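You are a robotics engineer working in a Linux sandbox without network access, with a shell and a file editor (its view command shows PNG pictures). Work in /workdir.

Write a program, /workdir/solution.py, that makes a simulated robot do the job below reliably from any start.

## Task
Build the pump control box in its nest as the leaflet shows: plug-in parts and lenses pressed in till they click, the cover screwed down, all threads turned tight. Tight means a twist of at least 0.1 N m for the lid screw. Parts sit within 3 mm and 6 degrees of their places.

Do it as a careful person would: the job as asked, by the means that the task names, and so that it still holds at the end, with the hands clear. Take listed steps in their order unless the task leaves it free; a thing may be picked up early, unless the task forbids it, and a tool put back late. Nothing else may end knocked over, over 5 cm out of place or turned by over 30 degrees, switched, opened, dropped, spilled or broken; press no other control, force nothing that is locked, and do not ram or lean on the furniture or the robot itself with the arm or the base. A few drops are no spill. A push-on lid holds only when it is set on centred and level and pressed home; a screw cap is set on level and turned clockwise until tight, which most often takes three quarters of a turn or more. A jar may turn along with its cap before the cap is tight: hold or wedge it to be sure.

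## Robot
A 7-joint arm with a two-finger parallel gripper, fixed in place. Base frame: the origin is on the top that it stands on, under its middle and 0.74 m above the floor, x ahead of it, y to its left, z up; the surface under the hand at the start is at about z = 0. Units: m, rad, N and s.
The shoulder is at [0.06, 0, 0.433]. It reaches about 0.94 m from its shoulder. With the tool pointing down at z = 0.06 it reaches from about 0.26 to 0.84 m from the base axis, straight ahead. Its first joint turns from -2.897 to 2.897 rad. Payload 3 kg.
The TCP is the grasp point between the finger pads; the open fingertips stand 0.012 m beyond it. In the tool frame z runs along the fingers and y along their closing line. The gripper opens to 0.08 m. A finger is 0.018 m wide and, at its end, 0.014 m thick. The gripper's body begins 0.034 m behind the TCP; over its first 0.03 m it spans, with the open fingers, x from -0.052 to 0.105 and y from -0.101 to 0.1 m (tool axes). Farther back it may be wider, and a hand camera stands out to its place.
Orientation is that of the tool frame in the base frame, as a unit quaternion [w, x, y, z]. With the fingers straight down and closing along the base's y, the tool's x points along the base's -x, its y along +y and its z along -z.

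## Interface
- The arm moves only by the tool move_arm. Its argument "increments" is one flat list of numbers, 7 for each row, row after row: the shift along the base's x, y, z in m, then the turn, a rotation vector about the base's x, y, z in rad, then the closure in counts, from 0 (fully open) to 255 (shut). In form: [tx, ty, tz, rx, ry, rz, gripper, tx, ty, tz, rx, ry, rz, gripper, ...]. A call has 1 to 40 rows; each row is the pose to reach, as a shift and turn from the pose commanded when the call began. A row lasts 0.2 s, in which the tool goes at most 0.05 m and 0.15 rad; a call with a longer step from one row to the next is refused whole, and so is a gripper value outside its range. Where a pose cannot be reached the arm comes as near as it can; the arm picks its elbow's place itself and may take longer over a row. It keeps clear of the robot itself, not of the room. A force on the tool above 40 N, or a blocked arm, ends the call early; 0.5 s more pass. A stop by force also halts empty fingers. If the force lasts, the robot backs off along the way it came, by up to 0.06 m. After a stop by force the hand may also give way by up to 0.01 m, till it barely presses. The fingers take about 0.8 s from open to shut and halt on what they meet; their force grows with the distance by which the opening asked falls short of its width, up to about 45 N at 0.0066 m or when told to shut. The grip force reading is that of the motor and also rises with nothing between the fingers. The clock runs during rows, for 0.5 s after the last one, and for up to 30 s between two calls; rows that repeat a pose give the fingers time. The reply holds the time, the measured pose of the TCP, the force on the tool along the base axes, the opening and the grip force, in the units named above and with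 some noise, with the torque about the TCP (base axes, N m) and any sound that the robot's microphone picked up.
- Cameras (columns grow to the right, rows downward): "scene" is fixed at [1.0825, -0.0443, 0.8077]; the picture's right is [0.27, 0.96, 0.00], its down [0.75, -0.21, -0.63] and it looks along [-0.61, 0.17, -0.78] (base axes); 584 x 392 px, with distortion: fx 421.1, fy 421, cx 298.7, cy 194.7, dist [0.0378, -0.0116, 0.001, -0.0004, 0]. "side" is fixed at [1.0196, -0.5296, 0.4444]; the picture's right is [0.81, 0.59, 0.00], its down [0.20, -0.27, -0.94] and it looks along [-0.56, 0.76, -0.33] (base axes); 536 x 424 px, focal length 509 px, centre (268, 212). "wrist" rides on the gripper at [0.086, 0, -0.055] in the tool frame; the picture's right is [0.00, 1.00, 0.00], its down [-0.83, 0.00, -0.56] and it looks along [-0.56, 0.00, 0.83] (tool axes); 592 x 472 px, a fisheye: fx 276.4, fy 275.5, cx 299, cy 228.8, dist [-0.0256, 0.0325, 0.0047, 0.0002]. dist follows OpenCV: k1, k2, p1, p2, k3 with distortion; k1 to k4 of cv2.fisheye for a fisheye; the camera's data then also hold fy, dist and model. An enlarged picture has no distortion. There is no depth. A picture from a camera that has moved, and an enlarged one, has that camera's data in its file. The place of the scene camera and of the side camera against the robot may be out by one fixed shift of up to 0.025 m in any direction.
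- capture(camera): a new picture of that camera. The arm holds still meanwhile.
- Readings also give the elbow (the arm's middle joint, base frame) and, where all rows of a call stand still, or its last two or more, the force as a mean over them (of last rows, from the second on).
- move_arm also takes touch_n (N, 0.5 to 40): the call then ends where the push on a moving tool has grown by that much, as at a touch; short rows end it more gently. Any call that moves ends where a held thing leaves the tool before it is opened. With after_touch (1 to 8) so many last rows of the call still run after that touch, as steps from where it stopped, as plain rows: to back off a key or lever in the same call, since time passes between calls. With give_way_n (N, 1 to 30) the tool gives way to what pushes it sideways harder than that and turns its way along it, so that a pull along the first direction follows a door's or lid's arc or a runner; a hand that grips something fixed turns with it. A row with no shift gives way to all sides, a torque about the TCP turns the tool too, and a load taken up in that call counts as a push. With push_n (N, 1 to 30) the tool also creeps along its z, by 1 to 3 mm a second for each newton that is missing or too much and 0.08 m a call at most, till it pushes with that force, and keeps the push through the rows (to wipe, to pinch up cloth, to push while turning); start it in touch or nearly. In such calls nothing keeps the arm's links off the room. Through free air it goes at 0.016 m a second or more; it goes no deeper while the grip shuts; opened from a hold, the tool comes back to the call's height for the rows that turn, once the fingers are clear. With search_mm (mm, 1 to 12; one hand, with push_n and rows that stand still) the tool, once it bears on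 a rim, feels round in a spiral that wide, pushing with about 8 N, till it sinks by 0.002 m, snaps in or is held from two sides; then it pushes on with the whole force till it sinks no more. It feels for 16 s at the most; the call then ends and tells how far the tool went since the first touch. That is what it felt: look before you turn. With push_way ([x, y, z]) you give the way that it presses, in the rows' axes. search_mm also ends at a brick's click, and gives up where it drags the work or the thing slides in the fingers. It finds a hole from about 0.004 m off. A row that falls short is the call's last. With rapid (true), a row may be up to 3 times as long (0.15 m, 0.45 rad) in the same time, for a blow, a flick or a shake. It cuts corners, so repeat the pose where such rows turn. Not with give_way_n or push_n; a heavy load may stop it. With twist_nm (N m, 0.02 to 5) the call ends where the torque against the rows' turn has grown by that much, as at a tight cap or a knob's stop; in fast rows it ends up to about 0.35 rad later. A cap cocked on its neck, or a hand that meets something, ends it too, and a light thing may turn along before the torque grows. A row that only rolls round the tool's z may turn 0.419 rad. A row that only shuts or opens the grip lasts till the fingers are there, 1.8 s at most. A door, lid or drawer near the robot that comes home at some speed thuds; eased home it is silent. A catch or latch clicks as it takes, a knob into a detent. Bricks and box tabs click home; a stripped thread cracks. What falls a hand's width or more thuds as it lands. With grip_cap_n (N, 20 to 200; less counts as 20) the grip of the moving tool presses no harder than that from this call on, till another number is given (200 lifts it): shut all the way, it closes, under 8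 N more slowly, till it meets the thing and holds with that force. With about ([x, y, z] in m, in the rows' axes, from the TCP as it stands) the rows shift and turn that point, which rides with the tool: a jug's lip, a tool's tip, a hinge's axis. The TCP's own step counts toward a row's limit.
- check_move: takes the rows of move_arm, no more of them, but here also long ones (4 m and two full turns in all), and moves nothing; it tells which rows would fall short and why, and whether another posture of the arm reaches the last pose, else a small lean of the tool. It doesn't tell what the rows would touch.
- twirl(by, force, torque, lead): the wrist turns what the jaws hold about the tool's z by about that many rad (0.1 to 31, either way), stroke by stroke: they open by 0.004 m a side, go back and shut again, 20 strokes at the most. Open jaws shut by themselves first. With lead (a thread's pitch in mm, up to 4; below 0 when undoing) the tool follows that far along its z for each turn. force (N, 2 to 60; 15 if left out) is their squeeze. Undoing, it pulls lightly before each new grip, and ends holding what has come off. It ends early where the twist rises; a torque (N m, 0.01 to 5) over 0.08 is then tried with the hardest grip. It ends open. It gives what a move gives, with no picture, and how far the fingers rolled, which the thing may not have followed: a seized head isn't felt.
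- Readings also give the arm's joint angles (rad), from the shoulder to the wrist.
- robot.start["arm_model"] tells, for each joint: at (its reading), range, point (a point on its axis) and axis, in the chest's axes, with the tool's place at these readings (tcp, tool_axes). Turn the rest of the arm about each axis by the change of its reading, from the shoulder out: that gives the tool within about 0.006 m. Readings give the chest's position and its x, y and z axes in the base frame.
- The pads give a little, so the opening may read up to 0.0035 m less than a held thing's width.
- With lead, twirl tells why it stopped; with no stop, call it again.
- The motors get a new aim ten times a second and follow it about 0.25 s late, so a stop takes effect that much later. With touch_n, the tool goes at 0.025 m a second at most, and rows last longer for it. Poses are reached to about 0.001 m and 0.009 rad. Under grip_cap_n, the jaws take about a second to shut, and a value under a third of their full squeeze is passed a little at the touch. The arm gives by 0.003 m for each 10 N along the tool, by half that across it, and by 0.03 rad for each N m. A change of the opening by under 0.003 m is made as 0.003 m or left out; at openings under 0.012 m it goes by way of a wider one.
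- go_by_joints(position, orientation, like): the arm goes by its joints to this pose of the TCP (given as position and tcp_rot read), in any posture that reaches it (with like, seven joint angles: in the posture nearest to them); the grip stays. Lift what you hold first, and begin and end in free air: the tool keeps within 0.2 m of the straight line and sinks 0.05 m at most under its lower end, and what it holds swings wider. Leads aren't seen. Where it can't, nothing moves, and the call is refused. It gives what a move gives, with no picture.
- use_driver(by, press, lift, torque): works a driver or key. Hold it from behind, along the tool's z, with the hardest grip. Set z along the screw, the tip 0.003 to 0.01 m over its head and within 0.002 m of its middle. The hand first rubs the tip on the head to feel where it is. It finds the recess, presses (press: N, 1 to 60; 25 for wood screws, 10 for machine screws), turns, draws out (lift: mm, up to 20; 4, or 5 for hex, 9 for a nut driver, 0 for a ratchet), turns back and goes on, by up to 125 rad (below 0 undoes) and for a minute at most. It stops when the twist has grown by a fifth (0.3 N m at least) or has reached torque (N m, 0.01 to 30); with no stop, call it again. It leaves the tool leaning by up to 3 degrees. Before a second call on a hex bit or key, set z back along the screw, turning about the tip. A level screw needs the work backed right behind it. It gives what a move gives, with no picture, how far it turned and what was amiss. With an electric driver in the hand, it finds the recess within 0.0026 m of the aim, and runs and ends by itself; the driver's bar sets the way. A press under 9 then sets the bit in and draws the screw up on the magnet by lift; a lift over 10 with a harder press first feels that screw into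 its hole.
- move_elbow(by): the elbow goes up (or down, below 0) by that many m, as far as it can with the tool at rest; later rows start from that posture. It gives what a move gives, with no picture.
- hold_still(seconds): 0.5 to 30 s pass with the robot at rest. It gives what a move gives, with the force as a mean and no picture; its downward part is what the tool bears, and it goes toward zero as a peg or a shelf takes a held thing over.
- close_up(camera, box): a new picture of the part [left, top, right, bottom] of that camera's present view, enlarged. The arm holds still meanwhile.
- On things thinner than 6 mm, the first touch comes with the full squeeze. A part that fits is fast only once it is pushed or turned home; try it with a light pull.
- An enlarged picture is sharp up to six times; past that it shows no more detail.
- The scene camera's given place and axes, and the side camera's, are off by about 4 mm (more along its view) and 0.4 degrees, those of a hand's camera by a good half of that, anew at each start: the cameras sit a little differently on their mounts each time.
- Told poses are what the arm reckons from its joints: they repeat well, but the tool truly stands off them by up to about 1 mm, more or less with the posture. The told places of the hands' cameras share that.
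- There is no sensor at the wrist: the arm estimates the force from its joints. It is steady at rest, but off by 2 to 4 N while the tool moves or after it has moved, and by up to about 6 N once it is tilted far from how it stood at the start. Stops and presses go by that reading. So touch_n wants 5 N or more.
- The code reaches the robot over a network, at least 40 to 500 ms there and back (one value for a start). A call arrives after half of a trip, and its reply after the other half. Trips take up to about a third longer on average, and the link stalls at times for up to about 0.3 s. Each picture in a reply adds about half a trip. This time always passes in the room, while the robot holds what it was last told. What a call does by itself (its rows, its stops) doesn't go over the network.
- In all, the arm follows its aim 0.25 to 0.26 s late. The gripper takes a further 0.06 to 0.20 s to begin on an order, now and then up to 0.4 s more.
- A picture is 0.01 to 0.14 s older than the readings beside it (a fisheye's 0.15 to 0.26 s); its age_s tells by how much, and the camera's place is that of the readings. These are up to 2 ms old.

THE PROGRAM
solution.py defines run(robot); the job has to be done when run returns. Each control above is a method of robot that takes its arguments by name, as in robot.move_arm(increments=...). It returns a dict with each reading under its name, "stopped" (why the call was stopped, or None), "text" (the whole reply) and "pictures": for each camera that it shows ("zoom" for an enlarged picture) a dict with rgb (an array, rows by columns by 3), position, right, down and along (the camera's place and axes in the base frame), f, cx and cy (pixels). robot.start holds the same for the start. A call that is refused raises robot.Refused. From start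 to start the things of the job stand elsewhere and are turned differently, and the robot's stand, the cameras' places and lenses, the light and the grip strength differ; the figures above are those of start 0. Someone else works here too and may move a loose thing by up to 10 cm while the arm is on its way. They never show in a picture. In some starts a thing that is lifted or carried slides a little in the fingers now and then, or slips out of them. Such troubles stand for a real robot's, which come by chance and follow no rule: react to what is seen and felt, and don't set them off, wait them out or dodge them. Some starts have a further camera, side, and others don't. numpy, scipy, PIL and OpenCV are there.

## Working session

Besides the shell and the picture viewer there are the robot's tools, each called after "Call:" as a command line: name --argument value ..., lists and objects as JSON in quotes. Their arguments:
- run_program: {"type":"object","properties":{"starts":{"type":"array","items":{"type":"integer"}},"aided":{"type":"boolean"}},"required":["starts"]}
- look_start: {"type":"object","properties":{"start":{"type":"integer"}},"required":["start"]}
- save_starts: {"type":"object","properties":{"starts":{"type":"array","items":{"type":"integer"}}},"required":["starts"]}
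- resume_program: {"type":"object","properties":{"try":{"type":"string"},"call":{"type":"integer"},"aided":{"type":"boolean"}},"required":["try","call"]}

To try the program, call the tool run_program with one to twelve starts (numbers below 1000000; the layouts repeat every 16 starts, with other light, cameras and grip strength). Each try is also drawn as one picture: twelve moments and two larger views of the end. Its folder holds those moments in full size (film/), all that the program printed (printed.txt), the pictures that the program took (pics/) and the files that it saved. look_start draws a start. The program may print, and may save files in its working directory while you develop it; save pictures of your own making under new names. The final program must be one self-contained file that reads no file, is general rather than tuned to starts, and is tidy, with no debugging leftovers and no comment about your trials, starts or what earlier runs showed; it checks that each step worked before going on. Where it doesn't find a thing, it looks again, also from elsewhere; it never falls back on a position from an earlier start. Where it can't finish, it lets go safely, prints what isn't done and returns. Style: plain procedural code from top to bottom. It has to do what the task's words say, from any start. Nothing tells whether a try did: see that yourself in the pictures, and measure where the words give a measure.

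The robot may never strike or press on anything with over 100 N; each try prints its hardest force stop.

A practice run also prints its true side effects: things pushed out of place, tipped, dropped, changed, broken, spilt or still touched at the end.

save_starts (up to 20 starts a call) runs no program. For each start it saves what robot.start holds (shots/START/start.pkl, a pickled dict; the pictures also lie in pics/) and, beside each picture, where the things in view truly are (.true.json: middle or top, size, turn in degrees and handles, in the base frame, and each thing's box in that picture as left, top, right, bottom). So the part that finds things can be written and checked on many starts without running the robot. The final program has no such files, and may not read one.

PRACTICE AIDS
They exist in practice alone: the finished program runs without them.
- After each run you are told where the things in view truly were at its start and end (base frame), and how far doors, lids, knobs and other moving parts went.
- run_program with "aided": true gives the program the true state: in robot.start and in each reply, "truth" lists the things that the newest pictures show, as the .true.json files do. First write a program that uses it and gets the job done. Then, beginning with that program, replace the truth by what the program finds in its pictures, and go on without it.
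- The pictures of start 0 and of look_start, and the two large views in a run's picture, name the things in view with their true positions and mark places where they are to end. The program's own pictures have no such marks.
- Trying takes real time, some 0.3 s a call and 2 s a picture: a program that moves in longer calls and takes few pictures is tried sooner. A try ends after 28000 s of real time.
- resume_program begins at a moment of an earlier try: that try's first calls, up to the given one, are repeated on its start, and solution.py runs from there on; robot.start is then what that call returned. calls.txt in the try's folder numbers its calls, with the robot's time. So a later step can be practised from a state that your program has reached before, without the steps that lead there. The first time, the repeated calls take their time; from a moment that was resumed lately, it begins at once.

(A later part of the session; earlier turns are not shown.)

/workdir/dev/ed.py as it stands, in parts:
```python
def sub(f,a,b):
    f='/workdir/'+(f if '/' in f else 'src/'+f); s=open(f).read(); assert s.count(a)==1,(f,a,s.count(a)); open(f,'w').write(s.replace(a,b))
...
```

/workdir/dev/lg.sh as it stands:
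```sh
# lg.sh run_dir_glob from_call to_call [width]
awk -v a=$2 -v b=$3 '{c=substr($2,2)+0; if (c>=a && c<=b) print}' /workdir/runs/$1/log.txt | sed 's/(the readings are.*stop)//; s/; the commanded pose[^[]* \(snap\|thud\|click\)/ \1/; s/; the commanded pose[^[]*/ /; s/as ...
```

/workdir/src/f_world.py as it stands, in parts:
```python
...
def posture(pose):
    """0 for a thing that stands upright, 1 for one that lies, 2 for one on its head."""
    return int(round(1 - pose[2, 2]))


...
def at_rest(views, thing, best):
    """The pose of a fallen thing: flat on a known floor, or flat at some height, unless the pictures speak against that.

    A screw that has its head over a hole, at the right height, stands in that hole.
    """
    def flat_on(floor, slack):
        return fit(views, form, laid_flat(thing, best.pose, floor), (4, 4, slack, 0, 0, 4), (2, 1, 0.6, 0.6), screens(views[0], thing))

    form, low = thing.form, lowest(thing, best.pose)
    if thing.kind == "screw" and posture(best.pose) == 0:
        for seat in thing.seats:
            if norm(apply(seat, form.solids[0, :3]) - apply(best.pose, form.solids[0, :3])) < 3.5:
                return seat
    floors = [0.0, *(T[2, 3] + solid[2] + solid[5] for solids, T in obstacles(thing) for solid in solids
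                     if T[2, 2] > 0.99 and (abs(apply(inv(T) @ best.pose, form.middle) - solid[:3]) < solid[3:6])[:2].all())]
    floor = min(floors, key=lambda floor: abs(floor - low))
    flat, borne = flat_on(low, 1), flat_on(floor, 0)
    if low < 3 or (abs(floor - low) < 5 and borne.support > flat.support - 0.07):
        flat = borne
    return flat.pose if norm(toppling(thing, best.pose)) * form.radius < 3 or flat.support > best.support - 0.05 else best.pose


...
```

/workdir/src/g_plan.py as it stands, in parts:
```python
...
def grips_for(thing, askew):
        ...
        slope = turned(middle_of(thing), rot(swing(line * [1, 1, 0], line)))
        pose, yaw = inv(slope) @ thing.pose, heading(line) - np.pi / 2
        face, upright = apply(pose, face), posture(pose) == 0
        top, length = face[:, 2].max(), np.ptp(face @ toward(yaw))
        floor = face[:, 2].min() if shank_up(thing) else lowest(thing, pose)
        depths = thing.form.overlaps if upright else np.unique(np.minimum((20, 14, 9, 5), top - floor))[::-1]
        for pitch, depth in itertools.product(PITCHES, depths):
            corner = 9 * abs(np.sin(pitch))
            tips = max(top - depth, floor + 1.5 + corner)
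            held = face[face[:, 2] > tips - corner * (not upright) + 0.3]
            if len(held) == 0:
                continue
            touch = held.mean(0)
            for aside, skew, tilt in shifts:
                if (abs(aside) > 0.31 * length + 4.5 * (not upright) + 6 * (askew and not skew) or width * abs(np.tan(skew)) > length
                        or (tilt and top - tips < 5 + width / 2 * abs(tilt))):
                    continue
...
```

```bash
cd /workdir; cat > /tmp/e.py <<'E'
exec(open('/workdir/dev/ed.py').read())
sub('g_plan.py','floor + 1.5 + corner','floor + 1.6 + corner')
sub('f_world.py','''    if low < 3 or (abs(floor - low) < 5 and borne.support > flat.support - 0.07):
''','''    sunk = low < floor and posture(best.pose) == 1
    if low < 3 or (abs(floor - low) < 5 and (sunk or borne.support > flat.support - 0.07)):
''')
E
python3 /tmp/e.py; sh dev/mk.sh; rm -rf /tmp/src_046; cp -r src /tmp/src_046; cat dev/sum.sh
```

```text
1966 solution.py
# sum.sh rundir : one line per step
sh /workdir/dev/lg.sh $1 0 5000 ${2:-90} | grep "====\|row\|PRINT\|thud\|MOVED\|LOST\|END\|crack\|final False" | awk '/====/{printf "%s%s%s ", (p?"\n":""), substr($3,1,4), $1; p=0; next} {printf "\n   %s", $0; p=1}'; echo
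```

Call:
run_program --starts '[96,97,98,99,100,101,104,105,106,108,109,111]'

```text
start 96: the program ran to its end; ended at 1289 s after 735 calls; force stops 0; side effects: none; picture: runs/046_start96/film.png
truly, at the start (base frame, m): cable grommet middle [0.391, 0.08, 0.009], turned -12.0 degrees; cable grommet middle [0.252, 0.163, 0.009], turned 11.0 degrees; cable grommet middle [0.177, 0.058, 0.009], turned 27.0 degrees; control board middle [0.207, 0.342, 0.014], turned -4.0 degrees; control box cover middle [-0.039, 0.327, 0.029], turned 10.0 degrees; mains plug middle [0.649, 0.135, 0.013], turned 36.0 degrees; motor plug middle [0.575, 0.079, 0.013], turned 10.0 degrees; sensor plug middle [0.754, 0.242, 0.013], turned 25.0 degrees; fuse carrier middle [0.792, 0.14, 0.012], turned 3.0 degrees; fuse carrier middle [0.86, 0.191, 0.012], turned -24.0 degrees; motor relay middle [0.637, 0.234, 0.018], turned 24.0 degrees; program module middle [0.576, 0.142, 0.016], turned -30.0 degrees; plug-in capacitor middle [0.727, 0.13, 0.022], turned -1.0 degrees; green lamp lens middle [0.625, 0.3, 0.014], turned 0.0 degrees; red lamp lens middle [0.67, 0.3, 0.014], turned 0.0 degrees; control box leaflet middle [0.424, 0.526, 0.133], turned -2.0 degrees
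truly, at the end (base frame, m): cable grommet middle [0.404, 0.19, 0.023], turned 0.0 degrees; cable grommet middle [0.45, 0.19, 0.023], turned 0.0 degrees; cable grommet middle [0.496, 0.19, 0.023], turned 0.0 degrees; control board middle [0.45, 0.273, 0.034], turned 0.0 degrees; control box cover middle [0.45, 0.264, 0.061], turned 0.0 degrees; mains plug middle [0.404, 0.233, 0.035], turned 0.0 degrees; motor plug middle [0.45, 0.233, 0.035], turned 0.0 degrees; sensor plug middle [0.495, 0.233, 0.035], turned 0.0 degrees; fuse carrier middle [0.496, 0.269, 0.034], turned 0.0 degrees; fuse carrier middle [0.404, 0.269, 0.035], turned 1.0 degrees; motor relay middle [0.496, 0.307, 0.04], turned 0.0 degrees; program module middle [0.45, 0.309, 0.038], turned 0.0 degrees; plug-in capacitor middle [0.404, 0.305, 0.044], turned 37.0 degrees; green lamp lens middle [0.424, 0.216, 0.078], turned 1.0 degrees; red lamp lens middle [0.476, 0.216, 0.078], turned 1.0 degrees; lid screw middle [0.364, 0.265, 0.066], turned 3.0 degrees
real 1575 c735 The box is built.

start 97: the program ran to its end; ended at 1411 s after 699 calls; force stops 0; side effects: none; picture: runs/046_start97/film.png
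truly, at the start (base frame, m): cable grommet middle [0.322, -0.048, 0.009], turned -58.0 degrees; cable grommet middle [0.276, -0.046, 0.009], turned -36.0 degrees; cable grommet middle [0.291, 0.029, 0.009], turned -1.0 degrees; control board middle [0.383, 0.078, 0.014], turned -39.0 degrees; control box cover middle [0.245, 0.285, 0.029], turned -37.0 degrees; mains plug middle [0.609, -0.278, 0.013], turned -3.0 degrees; motor plug middle [0.448, -0.346, 0.013], turned -39.0 degrees; sensor plug middle [0.597, -0.476, 0.013], turned -50.0 degrees; fuse carrier middle [0.561, -0.493, 0.012], turned -86.0 degrees; fuse carrier middle [0.709, -0.451, 0.012], turned -59.0 degrees; motor relay middle [0.438, -0.283, 0.018], turned -38.0 degrees; program module middle [0.5, -0.336, 0.016], turned -25.0 degrees; plug-in capacitor middle [0.732, -0.244, 0.022], turned -75.0 degrees; green lamp lens middle [0.654, -0.23, 0.014], turned -45.0 degrees; red lamp lens middle [0.686, -0.261, 0.014], turned -45.0 degrees; lid screw middle [0.718, -0.293, 0.016], turned -45.0 degrees
truly, at the end (base frame, m): cable grommet middle [0.42, -0.151, 0.023], turned -45.0 degrees; cable grommet middle [0.452, -0.183, 0.023], turned -45.0 degrees; cable grommet middle [0.485, -0.216, 0.023], turned 135.0 degrees; control board middle [0.511, -0.125, 0.034], turned -45.0 degrees; control box cover middle [0.505, -0.131, 0.061], turned -45.0 degrees; mains plug middle [0.45, -0.121, 0.035], turned -45.0 degrees; motor plug middle [0.482, -0.153, 0.035], turned -45.0 degrees; sensor plug middle [0.515, -0.186, 0.035], turned -45.0 degrees; fuse carrier middle [0.54, -0.161, 0.035], turned -45.0 degrees; fuse carrier middle [0.475, -0.096, 0.035], turned -46.0 degrees; motor relay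 middle [0.567, -0.134, 0.04], turned -46.0 degrees; program module middle [0.536, -0.1, 0.038], turned -45.0 degrees; plug-in capacitor middle [0.501, -0.07, 0.044], turned -58.0 degrees; green lamp lens middle [0.453, -0.146, 0.078], turned -45.0 degrees; red lamp lens middle [0.49, -0.183, 0.078], turned -45.0 degrees; lid screw middle [0.445, -0.07, 0.066], turned -37.0 degrees
real 1591 c699 The box is built.

start 98: the program ran to its end; ended at 1401 s after 724 calls; force stops 0; side effects: none; picture: runs/046_start98/film.png
truly, at the start (base frame, m): cable grommet middle [0.401, 0.135, 0.009], turned -35.0 degrees; cable grommet middle [0.255, 0.172, 0.009], turned 11.0 degrees; cable grommet middle [0.191, 0.127, 0.009], turned -12.0 degrees; control board middle [0.232, 0.275, 0.014], turned 0.0 degrees; control box cover middle [0.008, 0.404, 0.029], turned 12.0 degrees; mains plug middle [0.611, 0.164, 0.013], turned -24.0 degrees; motor plug middle [0.668, 0.192, 0.013], turned 26.0 degrees; sensor plug middle [0.628, 0.05, 0.013], turned -16.0 degrees; fuse carrier middle [0.684, 0.123, 0.012], turned 16.0 degrees; fuse carrier middle [0.844, 0.099, 0.012], turned 18.0 degrees; motor relay middle [0.607, 0.252, 0.018], turned -11.0 degrees; program module middle [0.614, 0.124, 0.016], turned 9.0 degrees; plug-in capacitor middle [0.76, 0.23, 0.022], turned -16.0 degrees; green lamp lens middle [0.625, 0.3, 0.014], turned 0.0 degrees; red lamp lens middle [0.67, 0.3, 0.014], turned 0.0 degrees; lid screw middle [0.715, 0.3, 0.016], turned 0.0 degrees
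truly, at the end (base frame, m): cable grommet middle [0.403, 0.19, 0.023], turned 0.0 degrees; cable grommet middle [0.45, 0.191, 0.023], turned 0.0 degrees; cable grommet middle [0.495, 0.19, 0.023], turned 0.0 degrees; control board middle [0.45, 0.272, 0.034], turned 0.0 degrees; control box cover middle [0.449, 0.265, 0.061], turned 0.0 degrees; mains plug middle [0.404, 0.233, 0.035], turned 0.0 degrees; motor plug middle [0.45, 0.233, 0.035], turned 0.0 degrees; sensor plug middle [0.496, 0.232, 0.035], turned 0.0 degrees; fuse carrier middle [0.496, 0.268, 0.034], turned 0.0 degrees; fuse carrier middle [0.404, 0.269, 0.034], turned 180.0 degrees; motor relay middle [0.496, 0.306, 0.04], turned 0.0 degrees; program module middle [0.45, 0.308, 0.038], turned 0.0 degrees; plug-in capacitor middle [0.404, 0.305, 0.044], turned 7.0 degrees; green lamp lens middle [0.423, 0.217, 0.078], turned 0.0 degrees; red lamp lens middle [0.475, 0.216, 0.078], turned 0.0 degrees; lid screw middle [0.364, 0.265, 0.066], turned 8.0 degrees
real 1684 c724 The box is built.

start 99: the program ran to its end; ended at 1156 s after 667 calls; force stops 0; side effects: none; picture: runs/046_start99/film.png
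truly, at the start (base frame, m): cable grommet middle [0.331, 0.12, 0.009], turned -1.0 degrees; cable grommet middle [0.262, 0.087, 0.009], turned -30.0 degrees; cable grommet middle [0.222, 0.139, 0.009], turned -12.0 degrees; control board middle [0.212, 0.284, 0.014], turned -11.0 degrees; control box cover middle [-0.023, 0.39, 0.029], turned 24.0 degrees; mains plug middle [0.648, 0.156, 0.013], turned -4.0 degrees; motor plug middle [0.624, 0.107, 0.013], turned -19.0 degrees; sensor plug middle [0.751, 0.213, 0.013], turned 6.0 degrees; fuse carrier middle [0.724, 0.13, 0.012], turned -35.0 degrees; fuse carrier middle [0.851, 0.092, 0.012], turned 39.0 degrees; motor relay middle [0.628, 0.258, 0.018], turned -24.0 degrees; program module middle [0.699, 0.247, 0.016], turned 33.0 degrees; plug-in capacitor middle [0.782, 0.128, 0.022], turned -25.0 degrees; green lamp lens middle [0.625, 0.3, 0.014], turned 0.0 degrees; red lamp lens middle [0.67, 0.3, 0.014], turned 0.0 degrees; lid screw middle [0.715, 0.3, 0.016], turned 0.0 degrees
truly, at the end (base frame, m): cable grommet middle [0.404, 0.191, 0.023], turned 0.0 degrees; cable grommet middle [0.449, 0.191, 0.023], turned 0.0 degrees; cable grommet middle [0.496, 0.191, 0.023], turned 180.0 degrees; control board middle [0.45, 0.273, 0.034], turned 0.0 degrees; control box cover middle [0.45, 0.265, 0.061], turned 0.0 degrees; mains plug middle [0.404, 0.233, 0.035], turned 0.0 degrees; motor plug middle [0.45, 0.233, 0.035], turned 0.0 degrees; sensor plug middle [0.496, 0.233, 0.035], turned 0.0 degrees; fuse carrier middle [0.496, 0.269, 0.034], turned 0.0 degrees; fuse carrier middle [0.404, 0.269, 0.034], turned 0.0 degrees; motor relay middle [0.496, 0.307, 0.04], turned 0.0 degrees; program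 module middle [0.45, 0.309, 0.038], turned 0.0 degrees; plug-in capacitor middle [0.404, 0.305, 0.044], turned 14.0 degrees; green lamp lens middle [0.423, 0.217, 0.078], turned -1.0 degrees; red lamp lens middle [0.475, 0.217, 0.078], turned 0.0 degrees; lid screw middle [0.364, 0.265, 0.066], turned 7.0 degrees
real 1409 c667 The box is built.

start 100: the program ran to its end; ended at 1378 s after 726 calls; force stops 0; side effects: none; picture: runs/046_start100/film.png
truly, at the start (base frame, m): cable grommet middle [0.383, 0.137, 0.009], turned -7.0 degrees; cable grommet middle [0.233, 0.204, 0.009], turned 1.0 degrees; cable grommet middle [0.171, 0.149, 0.009], turned -26.0 degrees; control board middle [0.213, 0.302, 0.014], turned 0.0 degrees; control box cover middle [-0.033, 0.328, 0.029], turned -39.0 degrees; mains plug middle [0.607, 0.259, 0.013], turned 16.0 degrees; motor plug middle [0.573, 0.069, 0.013], turned -8.0 degrees; sensor plug middle [0.752, 0.187, 0.013], turned -44.0 degrees; fuse carrier middle [0.681, 0.197, 0.012], turned -10.0 degrees; fuse carrier middle [0.825, 0.125, 0.012], turned -4.0 degrees; motor relay middle [0.657, 0.346, 0.018], turned -21.0 degrees; program module middle [0.727, 0.328, 0.016], turned -6.0 degrees; plug-in capacitor middle [0.657, 0.119, 0.022], turned -16.0 degrees; green lamp lens middle [0.625, 0.3, 0.014], turned 0.0 degrees; red lamp lens middle [0.67, 0.3, 0.014], turned 0.0 degrees; lid screw middle [0.715, 0.3, 0.016], turned 0.0 degrees
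truly, at the end (base frame, m): cable grommet middle [0.403, 0.191, 0.023], turned 0.0 degrees; cable grommet middle [0.45, 0.19, 0.023], turned 0.0 degrees; cable grommet middle [0.495, 0.19, 0.023], turned 0.0 degrees; control board middle [0.45, 0.273, 0.034], turned 0.0 degrees; control box cover middle [0.449, 0.265, 0.061], turned 0.0 degrees; mains plug middle [0.404, 0.233, 0.035], turned 0.0 degrees; motor plug middle [0.45, 0.233, 0.035], turned 0.0 degrees; sensor plug middle [0.495, 0.232, 0.035], turned -1.0 degrees; fuse carrier middle [0.496, 0.268, 0.034], turned 0.0 degrees; fuse carrier middle [0.404, 0.269, 0.034], turned 180.0 degrees; motor relay middle [0.496, 0.306, 0.04], turned 0.0 degrees; program module middle [0.45, 0.309, 0.038], turned 0.0 degrees; plug-in capacitor middle [0.404, 0.305, 0.044], turned 13.0 degrees; green lamp lens middle [0.423, 0.217, 0.078], turned 0.0 degrees; red lamp lens middle [0.475, 0.217, 0.078], turned 0.0 degrees; lid screw middle [0.364, 0.265, 0.066], turned -16.0 degrees
real 1562 c726 The box is built.

start 101: the program ran to its end; ended at 1329 s after 705 calls; force stops 0; side effects: none; picture: runs/046_start101/film.png
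truly, at the start (base frame, m): cable grommet middle [0.355, 0.112, 0.009], turned -39.0 degrees; cable grommet middle [0.215, 0.258, 0.009], turned 2.0 degrees; cable grommet middle [0.238, 0.21, 0.009], turned 13.0 degrees; control board middle [0.227, 0.343, 0.014], turned 2.0 degrees; control box cover middle [-0.011, 0.399, 0.029], turned -5.0 degrees; mains plug middle [0.666, 0.2, 0.013], turned 28.0 degrees; motor plug middle [0.547, 0.114, 0.013], turned -41.0 degrees; sensor plug middle [0.675, 0.252, 0.013], turned 30.0 degrees; fuse carrier middle [0.788, 0.209, 0.012], turned -33.0 degrees; fuse carrier middle [0.87, 0.163, 0.012], turned 25.0 degrees; motor relay middle [0.61, 0.253, 0.018], turned -20.0 degrees; program module middle [0.725, 0.238, 0.016], turned -18.0 degrees; plug-in capacitor middle [0.628, 0.139, 0.022], turned 24.0 degrees; green lamp lens middle [0.625, 0.3, 0.014], turned 0.0 degrees; red lamp lens middle [0.67, 0.3, 0.014], turned 0.0 degrees; lid screw middle [0.715, 0.3, 0.016], turned 0.0 degrees
truly, at the end (base frame, m): cable grommet middle [0.404, 0.191, 0.023], turned 0.0 degrees; cable grommet middle [0.496, 0.191, 0.023], turned 0.0 degrees; cable grommet middle [0.45, 0.191, 0.023], turned 0.0 degrees; control board middle [0.45, 0.273, 0.034], turned 0.0 degrees; control box cover middle [0.45, 0.265, 0.061], turned 0.0 degrees; mains plug middle [0.404, 0.233, 0.035], turned 0.0 degrees; motor plug middle [0.449, 0.233, 0.035], turned 0.0 degrees; sensor plug middle [0.496, 0.233, 0.035], turned 0.0 degrees; fuse carrier middle [0.496, 0.269, 0.034], turned 0.0 degrees; fuse carrier middle [0.404, 0.269, 0.034], turned 180.0 degrees; motor relay middle [0.496, 0.307, 0.04], turned 0.0 degrees; program module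 middle [0.45, 0.309, 0.038], turned 0.0 degrees; plug-in capacitor middle [0.404, 0.305, 0.044], turned 50.0 degrees; green lamp lens middle [0.424, 0.217, 0.078], turned 0.0 degrees; red lamp lens middle [0.476, 0.217, 0.078], turned 1.0 degrees; lid screw middle [0.364, 0.265, 0.066], turned 8.0 degrees
real 1545 c379 cover: the fingers have not found it | c705 The box is built.

start 104: the program ran to its end; ended at 1281 s after 689 calls; force stops 0; side effects: none; picture: runs/046_start104/film.png
truly, at the start (base frame, m): cable grommet middle [0.293, -0.174, 0.009], turned -65.0 degrees; cable grommet middle [0.248, -0.069, 0.009], turned -49.0 degrees; cable grommet middle [0.255, 0.043, 0.009], turned -3.0 degrees; control board middle [0.364, 0.073, 0.014], turned -52.0 degrees; control box cover middle [0.261, 0.265, 0.029], turned -41.0 degrees; mains plug middle [0.507, -0.338, 0.013], turned -34.0 degrees; motor plug middle [0.551, -0.365, 0.013], turned -30.0 degrees; sensor plug middle [0.734, -0.363, 0.013], turned -23.0 degrees; fuse carrier middle [0.629, -0.459, 0.012], turned -88.0 degrees; fuse carrier middle [0.719, -0.414, 0.012], turned -9.0 degrees; motor relay middle [0.478, -0.292, 0.018], turned -43.0 degrees; program module middle [0.647, -0.302, 0.016], turned -25.0 degrees; plug-in capacitor middle [0.711, -0.204, 0.022], turned -32.0 degrees; green lamp lens middle [0.654, -0.23, 0.014], turned -45.0 degrees; red lamp lens middle [0.686, -0.261, 0.014], turned -45.0 degrees; lid screw middle [0.718, -0.293, 0.016], turned -45.0 degrees
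truly, at the end (base frame, m): cable grommet middle [0.421, -0.151, 0.023], turned -45.0 degrees; cable grommet middle [0.453, -0.184, 0.023], turned -46.0 degrees; cable grommet middle [0.486, -0.217, 0.023], turned 134.0 degrees; control board middle [0.512, -0.126, 0.034], turned -45.0 degrees; control box cover middle [0.506, -0.131, 0.061], turned -45.0 degrees; mains plug middle [0.451, -0.122, 0.035], turned -45.0 degrees; motor plug middle [0.483, -0.154, 0.035], turned -45.0 degrees; sensor plug middle [0.516, -0.187, 0.035], turned -45.0 degrees; fuse carrier middle [0.541, -0.162, 0.034], turned -45.0 degrees; fuse carrier middle [0.476, -0.097, 0.034], turned 135.0 degrees; motor relay middle [0.568, -0.135, 0.04], turned -45.0 degrees; program module middle [0.537, -0.101, 0.039], turned -45.0 degrees; plug-in capacitor middle [0.502, -0.071, 0.044], turned -27.0 degrees; green lamp lens middle [0.453, -0.147, 0.078], turned -45.0 degrees; red lamp lens middle [0.49, -0.184, 0.078], turned -44.0 degrees; lid screw middle [0.445, -0.071, 0.066], turned -46.0 degrees
real 1543 c689 The box is built.

start 105: the program ran to its end; ended at 1281 s after 702 calls; force stops 0; side effects: none; picture: runs/046_start105/film.png
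truly, at the start (base frame, m): cable grommet middle [0.268, 0.185, 0.009], turned -31.0 degrees; cable grommet middle [0.327, 0.115, 0.009], turned -20.0 degrees; cable grommet middle [0.213, 0.103, 0.009], turned -8.0 degrees; control board middle [0.201, 0.287, 0.014], turned -12.0 degrees; control box cover middle [-0.012, 0.269, 0.029], turned 7.0 degrees; mains plug middle [0.647, 0.182, 0.013], turned -17.0 degrees; motor plug middle [0.586, 0.055, 0.013], turned -30.0 degrees; sensor plug middle [0.74, 0.264, 0.013], turned -3.0 degrees; fuse carrier middle [0.721, 0.134, 0.012], turned -24.0 degrees; fuse carrier middle [0.845, 0.185, 0.012], turned 18.0 degrees; motor relay middle [0.622, 0.231, 0.018], turned 7.0 degrees; program module middle [0.742, 0.232, 0.016], turned 1.0 degrees; plug-in capacitor middle [0.789, 0.357, 0.022], turned 6.0 degrees; green lamp lens middle [0.625, 0.3, 0.014], turned 0.0 degrees; red lamp lens middle [0.67, 0.3, 0.014], turned 0.0 degrees; lid screw middle [0.715, 0.3, 0.016], turned 0.0 degrees
truly, at the end (base frame, m): cable grommet middle [0.451, 0.19, 0.023], turned 0.0 degrees; cable grommet middle [0.405, 0.19, 0.023], turned 0.0 degrees; cable grommet middle [0.497, 0.19, 0.023], turned -180.0 degrees; control board middle [0.45, 0.272, 0.034], turned 0.0 degrees; control box cover middle [0.45, 0.264, 0.061], turned 0.0 degrees; mains plug middle [0.404, 0.232, 0.035], turned 0.0 degrees; motor plug middle [0.45, 0.232, 0.035], turned 0.0 degrees; sensor plug middle [0.496, 0.232, 0.035], turned 0.0 degrees; fuse carrier middle [0.496, 0.268, 0.034], turned 0.0 degrees; fuse carrier middle [0.404, 0.268, 0.036], turned 0.0 degrees; motor relay middle [0.497, 0.306, 0.04], turned 0.0 degrees; program module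 middle [0.45, 0.308, 0.038], turned 0.0 degrees; plug-in capacitor middle [0.405, 0.304, 0.045], turned 32.0 degrees; green lamp lens middle [0.424, 0.216, 0.078], turned 0.0 degrees; red lamp lens middle [0.476, 0.217, 0.078], turned 1.0 degrees; lid screw middle [0.364, 0.265, 0.066], turned 8.0 degrees
real 1479 c702 The box is built.

start 106: the program ran to its end; ended at 1625 s after 787 calls; force stops 0; side effects: none; picture: runs/046_start106/film.png
truly, at the start (base frame, m): cable grommet middle [0.337, 0.103, 0.009], turned 12.0 degrees; cable grommet middle [0.208, 0.143, 0.009], turned -31.0 degrees; cable grommet middle [0.194, 0.09, 0.009], turned 24.0 degrees; control board middle [0.212, 0.276, 0.014], turned 8.0 degrees; control box cover middle [-0.038, 0.345, 0.029], turned 11.0 degrees; mains plug middle [0.517, 0.142, 0.013], turned 12.0 degrees; motor plug middle [0.584, 0.067, 0.013], turned 26.0 degrees; sensor plug middle [0.636, 0.12, 0.013], turned 31.0 degrees; fuse carrier middle [0.739, 0.101, 0.012], turned -38.0 degrees; fuse carrier middle [0.87, 0.184, 0.012], turned -24.0 degrees; motor relay middle [0.61, 0.234, 0.018], turned -26.0 degrees; program module middle [0.684, 0.149, 0.016], turned 19.0 degrees; plug-in capacitor middle [0.793, 0.352, 0.022], turned -8.0 degrees; green lamp lens middle [0.625, 0.3, 0.014], turned 0.0 degrees; red lamp lens middle [0.67, 0.3, 0.014], turned 0.0 degrees; lid screw middle [0.715, 0.3, 0.016], turned 0.0 degrees
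truly, at the end (base frame, m): cable grommet middle [0.404, 0.19, 0.023], turned 0.0 degrees; cable grommet middle [0.45, 0.19, 0.023], turned 0.0 degrees; cable grommet middle [0.496, 0.19, 0.023], turned 0.0 degrees; control board middle [0.45, 0.272, 0.034], turned 0.0 degrees; control box cover middle [0.45, 0.265, 0.061], turned 0.0 degrees; mains plug middle [0.404, 0.233, 0.035], turned 0.0 degrees; motor plug middle [0.449, 0.232, 0.035], turned 0.0 degrees; sensor plug middle [0.496, 0.232, 0.035], turned 0.0 degrees; fuse carrier middle [0.495, 0.268, 0.034], turned 0.0 degrees; fuse carrier middle [0.404, 0.269, 0.035], turned 0.0 degrees; motor relay middle [0.496, 0.306, 0.04], turned 0.0 degrees; program module middle [0.45, 0.308, 0.038], turned 0.0 degrees; plug-in capacitor middle [0.404, 0.305, 0.044], turned -30.0 degrees; green lamp lens middle [0.424, 0.217, 0.078], turned 0.0 degrees; red lamp lens middle [0.476, 0.217, 0.078], turned 1.0 degrees; lid screw middle [0.364, 0.265, 0.066], turned 5.0 degrees
real 1651 c787 The box is built.

start 108: the program ran to its end; ended at 1387 s after 684 calls; force stops 0; side effects: none; picture: runs/046_start108/film.png
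truly, at the start (base frame, m): cable grommet middle [0.351, 0.127, 0.009], turned -4.0 degrees; cable grommet middle [0.234, 0.156, 0.009], turned 20.0 degrees; cable grommet middle [0.274, 0.081, 0.009], turned 10.0 degrees; control board middle [0.212, 0.284, 0.014], turned -9.0 degrees; control box cover middle [-0.009, 0.318, 0.029], turned 12.0 degrees; mains plug middle [0.565, 0.071, 0.013], turned 17.0 degrees; motor plug middle [0.616, 0.056, 0.013], turned 0.0 degrees; sensor plug middle [0.709, 0.215, 0.013], turned -27.0 degrees; fuse carrier middle [0.714, 0.068, 0.012], turned -19.0 degrees; fuse carrier middle [0.864, 0.174, 0.012], turned -7.0 degrees; motor relay middle [0.626, 0.144, 0.018], turned 31.0 degrees; program module middle [0.613, 0.235, 0.016], turned -15.0 degrees; plug-in capacitor middle [0.757, 0.12, 0.022], turned -24.0 degrees; green lamp lens middle [0.625, 0.3, 0.014], turned 0.0 degrees; red lamp lens middle [0.671, 0.3, 0.014], turned 1.0 degrees; lid screw middle [0.715, 0.3, 0.016], turned 0.0 degrees
truly, at the end (base frame, m): cable grommet middle [0.404, 0.19, 0.023], turned 0.0 degrees; cable grommet middle [0.496, 0.19, 0.023], turned 180.0 degrees; cable grommet middle [0.45, 0.19, 0.023], turned 0.0 degrees; control board middle [0.45, 0.273, 0.034], turned 0.0 degrees; control box cover middle [0.45, 0.265, 0.061], turned 0.0 degrees; mains plug middle [0.403, 0.233, 0.035], turned 0.0 degrees; motor plug middle [0.45, 0.233, 0.035], turned 0.0 degrees; sensor plug middle [0.495, 0.233, 0.035], turned 0.0 degrees; fuse carrier middle [0.496, 0.269, 0.034], turned 0.0 degrees; fuse carrier middle [0.404, 0.269, 0.034], turned -180.0 degrees; motor relay middle [0.496, 0.307, 0.04], turned 0.0 degrees; program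 module middle [0.45, 0.309, 0.038], turned 0.0 degrees; plug-in capacitor middle [0.404, 0.305, 0.044], turned 12.0 degrees; green lamp lens middle [0.424, 0.217, 0.078], turned 1.0 degrees; red lamp lens middle [0.476, 0.217, 0.078], turned 2.0 degrees; lid screw middle [0.364, 0.265, 0.066], turned 9.0 degrees
real 1616 c684 The box is built.

start 109: the program ran to its end; ended at 2353 s after 1082 calls; force stops 1, the hardest at 40 N; side effects: none; picture: runs/046_start109/film.png
truly, at the start (base frame, m): cable grommet middle [0.291, 0.109, 0.009], turned 29.0 degrees; cable grommet middle [0.336, 0.127, 0.009], turned -12.0 degrees; cable grommet middle [0.204, 0.1, 0.009], turned 41.0 degrees; control board middle [0.203, 0.305, 0.014], turned -2.0 degrees; control box cover middle [-0.039, 0.303, 0.029], turned 26.0 degrees; mains plug middle [0.537, 0.075, 0.013], turned -1.0 degrees; motor plug middle [0.596, 0.091, 0.013], turned -14.0 degrees; sensor plug middle [0.671, 0.263, 0.013], turned 32.0 degrees; fuse carrier middle [0.701, 0.052, 0.012], turned 26.0 degrees; fuse carrier middle [0.878, 0.187, 0.012], turned 8.0 degrees; motor relay middle [0.606, 0.355, 0.018], turned 13.0 degrees; program module middle [0.73, 0.352, 0.016], turned 17.0 degrees; plug-in capacitor middle [0.776, 0.148, 0.022], turned 0.0 degrees; green lamp lens middle [0.625, 0.3, 0.014], turned 0.0 degrees; red lamp lens middle [0.67, 0.3, 0.014], turned 0.0 degrees; lid screw middle [0.715, 0.3, 0.016], turned 0.0 degrees
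truly, at the end (base frame, m): cable grommet middle [0.45, 0.19, 0.023], turned 0.0 degrees; cable grommet middle [0.404, 0.19, 0.023], turned 0.0 degrees; cable grommet middle [0.496, 0.19, 0.023], turned -180.0 degrees; control board middle [0.45, 0.272, 0.034], turned 0.0 degrees; control box cover middle [0.449, 0.265, 0.061], turned 0.0 degrees; mains plug middle [0.404, 0.232, 0.035], turned 0.0 degrees; motor plug middle [0.45, 0.232, 0.035], turned 0.0 degrees; sensor plug middle [0.495, 0.232, 0.035], turned 0.0 degrees; fuse carrier middle [0.495, 0.268, 0.034], turned 0.0 degrees; fuse carrier middle [0.404, 0.268, 0.034], turned 180.0 degrees; motor relay middle [0.496, 0.306, 0.04], turned 0.0 degrees; program module middle [0.449, 0.308, 0.038], turned 0.0 degrees; plug-in capacitor middle [0.404, 0.304, 0.044], turned 28.0 degrees; green lamp lens middle [0.424, 0.216, 0.078], turned 0.0 degrees; red lamp lens middle [0.476, 0.217, 0.078], turned 3.0 degrees; lid screw middle [0.364, 0.265, 0.066], turned -3.0 degrees
real 2612  in row 6: the held thing left the tool; the commanded | c136 grommet: it is not in its seat | c187 grommet: the hand has met something hard | c211 grommet: the fingers have not found it | c264 grommet: stopped in row 17: the held thing left the tool; the commande | c309 grommet: stopped in row 5: the held thing left the tool; the commanded | c340 grommet: there is no room to take it | c353 grommet: there is no room to take it | c372 grommet: there is no room to take it | c1082 The box is built.

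start 111: the program ran to its end; ended at 1422 s after 793 calls; force stops 1, the hardest at 40 N; side effects: none; picture: runs/046_start111/film.png
truly, at the start (base frame, m): cable grommet middle [0.281, -0.086, 0.009], turned -33.0 degrees; cable grommet middle [0.23, -0.057, 0.009], turned -58.0 degrees; cable grommet middle [0.227, 0.022, 0.009], turned -45.0 degrees; control board middle [0.338, 0.077, 0.014], turned -36.0 degrees; control box cover middle [0.23, 0.266, 0.029], turned -50.0 degrees; mains plug middle [0.404, -0.299, 0.013], turned -48.0 degrees; motor plug middle [0.451, -0.371, 0.013], turned -50.0 degrees; sensor plug middle [0.637, -0.36, 0.013], turned -52.0 degrees; fuse carrier middle [0.667, -0.504, 0.012], turned -72.0 degrees; fuse carrier middle [0.607, -0.462, 0.012], turned -40.0 degrees; motor relay middle [0.606, -0.272, 0.018], turned -43.0 degrees; program module middle [0.768, -0.24, 0.016], turned -9.0 degrees; plug-in capacitor middle [0.714, -0.367, 0.022], turned -41.0 degrees; green lamp lens middle [0.654, -0.23, 0.014], turned -45.0 degrees; red lamp lens middle [0.686, -0.261, 0.014], turned -45.0 degrees; lid screw middle [0.718, -0.293, 0.016], turned -45.0 degrees
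truly, at the end (base frame, m): cable grommet middle [0.42, -0.15, 0.023], turned -46.0 degrees; cable grommet middle [0.453, -0.183, 0.023], turned -45.0 degrees; cable grommet middle [0.485, -0.215, 0.023], turned -45.0 degrees; control board middle [0.511, -0.124, 0.034], turned -45.0 degrees; control box cover middle [0.506, -0.13, 0.061], turned -45.0 degrees; mains plug middle [0.45, -0.12, 0.035], turned -45.0 degrees; motor plug middle [0.483, -0.153, 0.035], turned -45.0 degrees; sensor plug middle [0.515, -0.185, 0.035], turned -45.0 degrees; fuse carrier middle [0.476, -0.094, 0.034], turned -44.0 degrees; fuse carrier middle [0.54, -0.16, 0.034], turned -45.0 degrees; motor relay middle [0.568, -0.133, 0.04], turned -45.0 degrees; program module middle [0.536, -0.099, 0.038], turned -45.0 degrees; plug-in capacitor middle [0.501, -0.069, 0.044], turned -24.0 degrees; green lamp lens middle [0.453, -0.146, 0.078], turned -44.0 degrees; red lamp lens middle [0.49, -0.183, 0.078], turned -45.0 degrees; lid screw middle [0.445, -0.069, 0.066], turned -42.0 degrees
real 1680 c793 The box is built.
```

```bash
cd /workdir; grep -n "====" runs/046_start105/log.txt | awk '{print $2,$3,$5}' | tr '\n' ' '; echo; sh dev/lg.sh 046_start105 150 330 170 | grep -v "fit \|scan\|check_grip\|grip .* at"; for d in runs/046_start*; do echo -n "$d snaps: "; grep -c snap $d/log.txt; done
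```

```text
113 c57 grommet 154 c81 grommet 195 c107 grommet 246 c133 board 303 c165 relay 349 c193 capacitor 460 c244 module 502 c268 fuse 540 c288 fuse 598 c314 sensor 637 c335 motor 679 c360 mains 716 c381 cover 820 c429 screw c544 ==== real c660 ==== lens c682 ==== lens 
c150 bear 14 2 [451.7 270.3 46.4] F [-6. -3.7 13. ]
c152 feel_in True proud 0.1 
c156 see_in_seat v155 0.85 [ 0.3 1.5 -0.5 0.5 -0.5 -0.3] 
c161 press 6 [451.8 269.5 60.6] F [-0.9 -0.9 5.2] 
c162 bear 14 1 [451.8 269.5 60.6] F [-3.5 -2.6 13.7]
c165 tips 0.5 
c165 ==== relay real 310
c172 take gap 16.5 
c184 press 6 [499.2 308.5 62.7] F [-1. -3.3 6. ] 
c187 >> None snap [499.3 308.5 56.3] gap 16.5 [-0.6 -2.9 17.7]
c188 bear 32 4 [499.3 308.5 56.3] F [-0.1 -2. 15.6]
c191 feel_in True proud -0.2 
c193 ==== capacitor real 359
c205 take gap 26.7 
c223 make_out capacitor [212, 215, 218, 222] at [563. 115. 0.] [562.5 115.2 21.5] P0 tilt 0 0.87/1.00 true [] (9s)
c230 take gap 27.0 
c237 press 6 [406.1 305.2 70.2] F [-1.3 -0.5 5.7] 
c239 >> None snap [405.5 305.7 68.9] gap 26.7 [-5.4 -2.2 23.2]
c240 bear 32 3 [405.5 305.7 68.9] F [-3.1 -0.9 15.6]
c242 feel_in True proud 0.7 
c244 ==== module real 450
c251 take gap 7.2 
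c257 press 6 [452.3 310.3 57.6] F [ 0.7 -1.9 6. ] 
c259 >> None snap [452.5 310.2 52.3] gap 7.2 [ 1.9 -1.4 9.1]
c262 bear 32 5 [452.3 310.1 52. ] F [ 2. -1.1 15.1]
c266 feel_in True proud -0.6 
c268 ==== fuse real 498
c275 take gap 9.3 
c281 press 6 [497.1 270. 53.5] F [ 2. -1.4 6.1] 
c283 >> None snap [497. 269.8 48.2] gap 9.3 [ 0.6 -2.1 12.1]
c284 bear 32 3 [497. 269.8 48.2] F [-0.4 -2.7 14.9]
c286 feel_in True proud -0.4 
c288 ==== fuse real 537
c302 take gap 9.3 (4.9s)
c308 press 6 [394. 270.2 55.4] F [ 0.1 -2.3 5.5] 
c310 >> None snap [394.2 269.9 50.9] gap 9.3 [ 1.1 -4.4 14.1]
c310 bear 32 2 [394.2 269.9 50.9] F [ 1.1 -4.4 14.1]
c312 feel_in True proud 0.6 
c313 >> None pop [393.3 268.9 51.2] gap 12.8 [-0.6 -4.6 5.3]
c314 ==== sensor plug real 608
c322 take gap 11.0 
c328 press 6 [498. 234.3 60.2] F [-0.5 -0.3 5.6] 
c330 >> None snap [497.8 234.3 54. ] gap 11.0 [ 0.2 -1.2 10.2]
runs/046_start100 snaps: 10
runs/046_start101 snaps: 10
runs/046_start104 snaps: 10
runs/046_start105 snaps: 10
runs/046_start106 snaps: 10
runs/046_start108 snaps: 10
runs/046_start109 snaps: 10
runs/046_start111 snaps: 10
runs/046_start96 snaps: 10
runs/046_start97 snaps: 11
runs/046_start98 snaps: 10
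runs/046_start99 snaps: 10
```

```bash
cd /workdir; sh dev/lg.sh 046_start109 55 470 175 | grep -v "fit \|check_grip\|bear\|press 6" | awk '{k=$0; sub(/^c[0-9]* /,"",k); if (k!=p) print; p=k}' | sed 's/\[[0-9, ]*\] at/at/' | head -70
```

```text
c58 calibrate 7 base [450.7 264.9 0.2 0.2] eye [-0.9 0.5 5. ] [0.27, 0.03, 0.12] mounts [ 86. -0.6 -55.1 84.9 0.4 -55.5 86. 0.5 -55. ] 
c58 ==== grommet real 137
c58 grip grommet at [336.5 127.2 0. 168. ] yaw -12 pitch 0 side 0 w 11 d 12 open 23 P0>0 
c61 grip grommet at [337.4 127.5 0. 167.8] yaw -12 pitch 0 side 0 w 11 d 12 open 23 P0>0 
c65 take gap 10.4 
c77 feel_in True proud -0.2 
c81 see_in_seat v80 0.79 [-0.1 -0.4 -0.5 0. 0. -0. ] 
c81 ==== grommet real 168
c81 grip grommet at [291.8 109.1 0. 29.1] yaw 29 pitch 10 side 0 w 11 d 12 open 23 P0>0 
c84 grip grommet at [291.5 109.5 0. 29.1] yaw 29 pitch 10 side 0 w 11 d 12 open 23 P0>0 
c88 take gap 10.4 
c89 >> row 6: the held thing left the tool [442.2 186.6 85.3] gap 0.0 [-0.1 0.1 -1.2]
c89 PRINT grommet: row 6: the held thing left the tool 
c94 scan v93 grommet[450 164 13 177] P1 (3.1s)
c97 scan v96 MOVED grommet[444 164 0 175] (3.6s)
c104 make_out grommet at [442. 187. 0.] [444.9 164.3 9. ] P0 tilt 0 0.70/1.00 true [] (8s)
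c104 grip grommet at [444.9 164.3 0. 175. ] yaw -5 pitch 0 side -0 w 11 d 5 open 18 P0>0 
c111 take gap 10.1 
c119 feel_in True proud 16.2 
c136 PRINT grommet: it is not in its seat
c143 scan v142 (3.2s)
c146 scan v145 (3.5s)
c149 make_out grommet at [451. 192. 0.] [453.3 206.2 19.7] P1 tilt 0 0.77/0.79 true [] (9s)
c149 grip grommet at [452. 215.1 19.7 7.9] yaw 98 pitch -0 side 0 w 26 d 5 open 38 final False short 0 P1>1 (3.1s)
c152 grip grommet at [452. 215.1 19.7 7.9] yaw 98 pitch -0 side 0 w 26 d 5 open 38 final False short 0 P1>1 (3.0s)
c156 take gap 25.0 (6.3s)
c159 >> row 7: TOUCH [433.7 113.6 18.5] gap 25.0 [-1. -2. 1.1]
c165 scan v164 grommet[451 118 6 -73] P1 (3.6s)
c175 make_out grommet at [441. 116. 0.] [442.1 115.7 5.5] P1 tilt 0 0.72/1.00 true [] (9s)
c175 grip grommet at [450.7 118.2 5.5 -73.3] yaw 107 pitch -0 side -0 w 18 d 11 open 30 final False short 0 P1>1 (9.9s)
c178 grip grommet at [450.7 118.2 5.5 -73.3] yaw 107 pitch -0 side -0 w 18 d 11 open 30 final False short 0 P1>1 (10.5s)
c182 take gap 17.4 (20.5s)
c187 >> row 7: LIMIT at 40 N [481. 115.3 13.8] gap 17.4 [-0.4 -0.9 -1.1]
c187 PRINT grommet: the hand has met something hard
c190 >> row 7: TOUCH [441. 25.7 13.6] gap 17.4 [-0.7 -0.3 1.4]
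c196 scan v195 grommet[446 25 6 -86] P1 (2.0s)
c205 make_out grommet at [441. 25. 0.] [437. 25. 5.5] P1 tilt 0 0.64/1.00 true [] (9s)
c205 grip grommet at [446. 25.6 5.5 93.7] yaw 94 pitch 0 side 0 w 18 d 11 open 30 final False short 0 P1>1 (10.3s)
c208 grip grommet at [446. 25.6 5.5 93.7] yaw 94 pitch 0 side 0 w 18 d 11 open 30 final False short 0 P1>1 (10.2s)
c211 PRINT grommet: the fingers have not found it
c216 scan v215 grommet[475 85 6 90] P1 (1.8s)
c226 make_out grommet at [437. 25. 0.] [484.5 85. 5.5] P1 tilt 0 0.66/1.00 true [] (9s)
c226 grip grommet at [493.5 85. 5.5 90. ] yaw -90 pitch 0 side -0 w 18 d 11 open 30 final False short 0 P1>1 (11.2s)
c230 grip grommet at [493.5 85. 5.5 90. ] yaw -90 pitch 0 side -0 w 18 d 11 open 30 final False short 0 P1>1 (11.8s)
c234 take gap 17.4 (23.2s)
c243 scan v242 grommet[478 26 6 94] P1 (2.0s)
c254 make_out grommet at [481. 26. 0.] [486.9 26. 5.5] P1 tilt 0 0.75/1.00 true [] (10s)
c254 grip grommet at [478. 25.5 5.5 93.8] yaw -176 pitch -28 side -0 w 26 d 11 open 38 final False short 0 P1>0 (4.8s)
c259 grip grommet at [478. 25.5 5.5 93.8] yaw -176 pitch -28 side -0 w 26 d 11 open 38 final False short 0 P1>0 (3.3s)
c263 take gap 25.5 (8.3s)
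c264 >> row 17: the held thing left the tool [553.6 22.9 68.1] gap 1.6 [-0.2 0. 0. ]
c264 PRINT grommet: row 17: the held thing left the tool 
c269 scan v268 grommet[487 34 0 30] (3.7s)
c279 make_out grommet at [550. 27. 0.] [486.8 34.2 9. ] P0 tilt 0 0.78/1.00 true [] (10s)
c279 grip grommet at [486.8 34.2 0. 29.9] yaw 30 pitch -0 side 0 w 11 d 12 open 23 P0>0 
c286 take gap 10.4 
c298 feel_in True proud -0.3 
c302 see_in_seat v301 0.78 [ 0.4 0.5 0.3 -0. -0. 0.1] 
c302 ==== grommet real 699
c302 grip grommet at [203.4 99.2 0. 40.8] yaw 41 pitch 45 side 0 w 11 d 12 open 23 final False short 0 P0>0 
c305 grip grommet at [203.8 100. 0. 41.1] yaw 41 pitch 45 side 0 w 11 d 12 open 23 final False short 0 P0>0 
c309 >> row 5: the held thing left the tool [234.8 126.6 50.9] gap 0.0 [ 0.8 -0.4 -1.5]
c309 PRINT grommet: row 5: the held thing left the tool 
c314 scan v313 (7.8s)
c317 scan v316 (8.3s)
c320 scan v319 (3.2s)
c324 scan v323 (7.8s)
c324 make_out grommet at [271. 265. 0.] NONE true [] (48s)
c329 scan v328 grommet[219 112 0 41] (11.6s)
c340 make_out grommet at [ 91. 265. 0.] [135.2 210.6 77.9] P0 tilt 0 0.67/0.58 true [] (51s)
```

```bash
cd /workdir && ls && wc -l src/*.py && grep -n " pop" runs/04*/log.txt | head -40; grep -c "pop" runs/04*/trace.txt | grep -v ":0"
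```

```text
__pycache__
all_truth.txt
data
dev
pics
runs
shots
solution.py
src
start0
  106 src/a_core.py
  183 src/b_shapes.py
  160 src/c_arm.py
   53 src/d_cam.py
  238 src/e_fit.py
  309 src/f_world.py
  292 src/g_plan.py
  531 src/h_job.py
 1872 total
runs/046_start105/log.txt:118: 596 c313    >> None pop [393.3 268.9  51.2] gap 12.8 [-0.6 -4.6  5.3]
runs/046_start97/log.txt:115: 668 c311    >> None pop [ 482.3 -103.2   50.2] gap 12.9 [ 0.3 -0.6  3.8]
```

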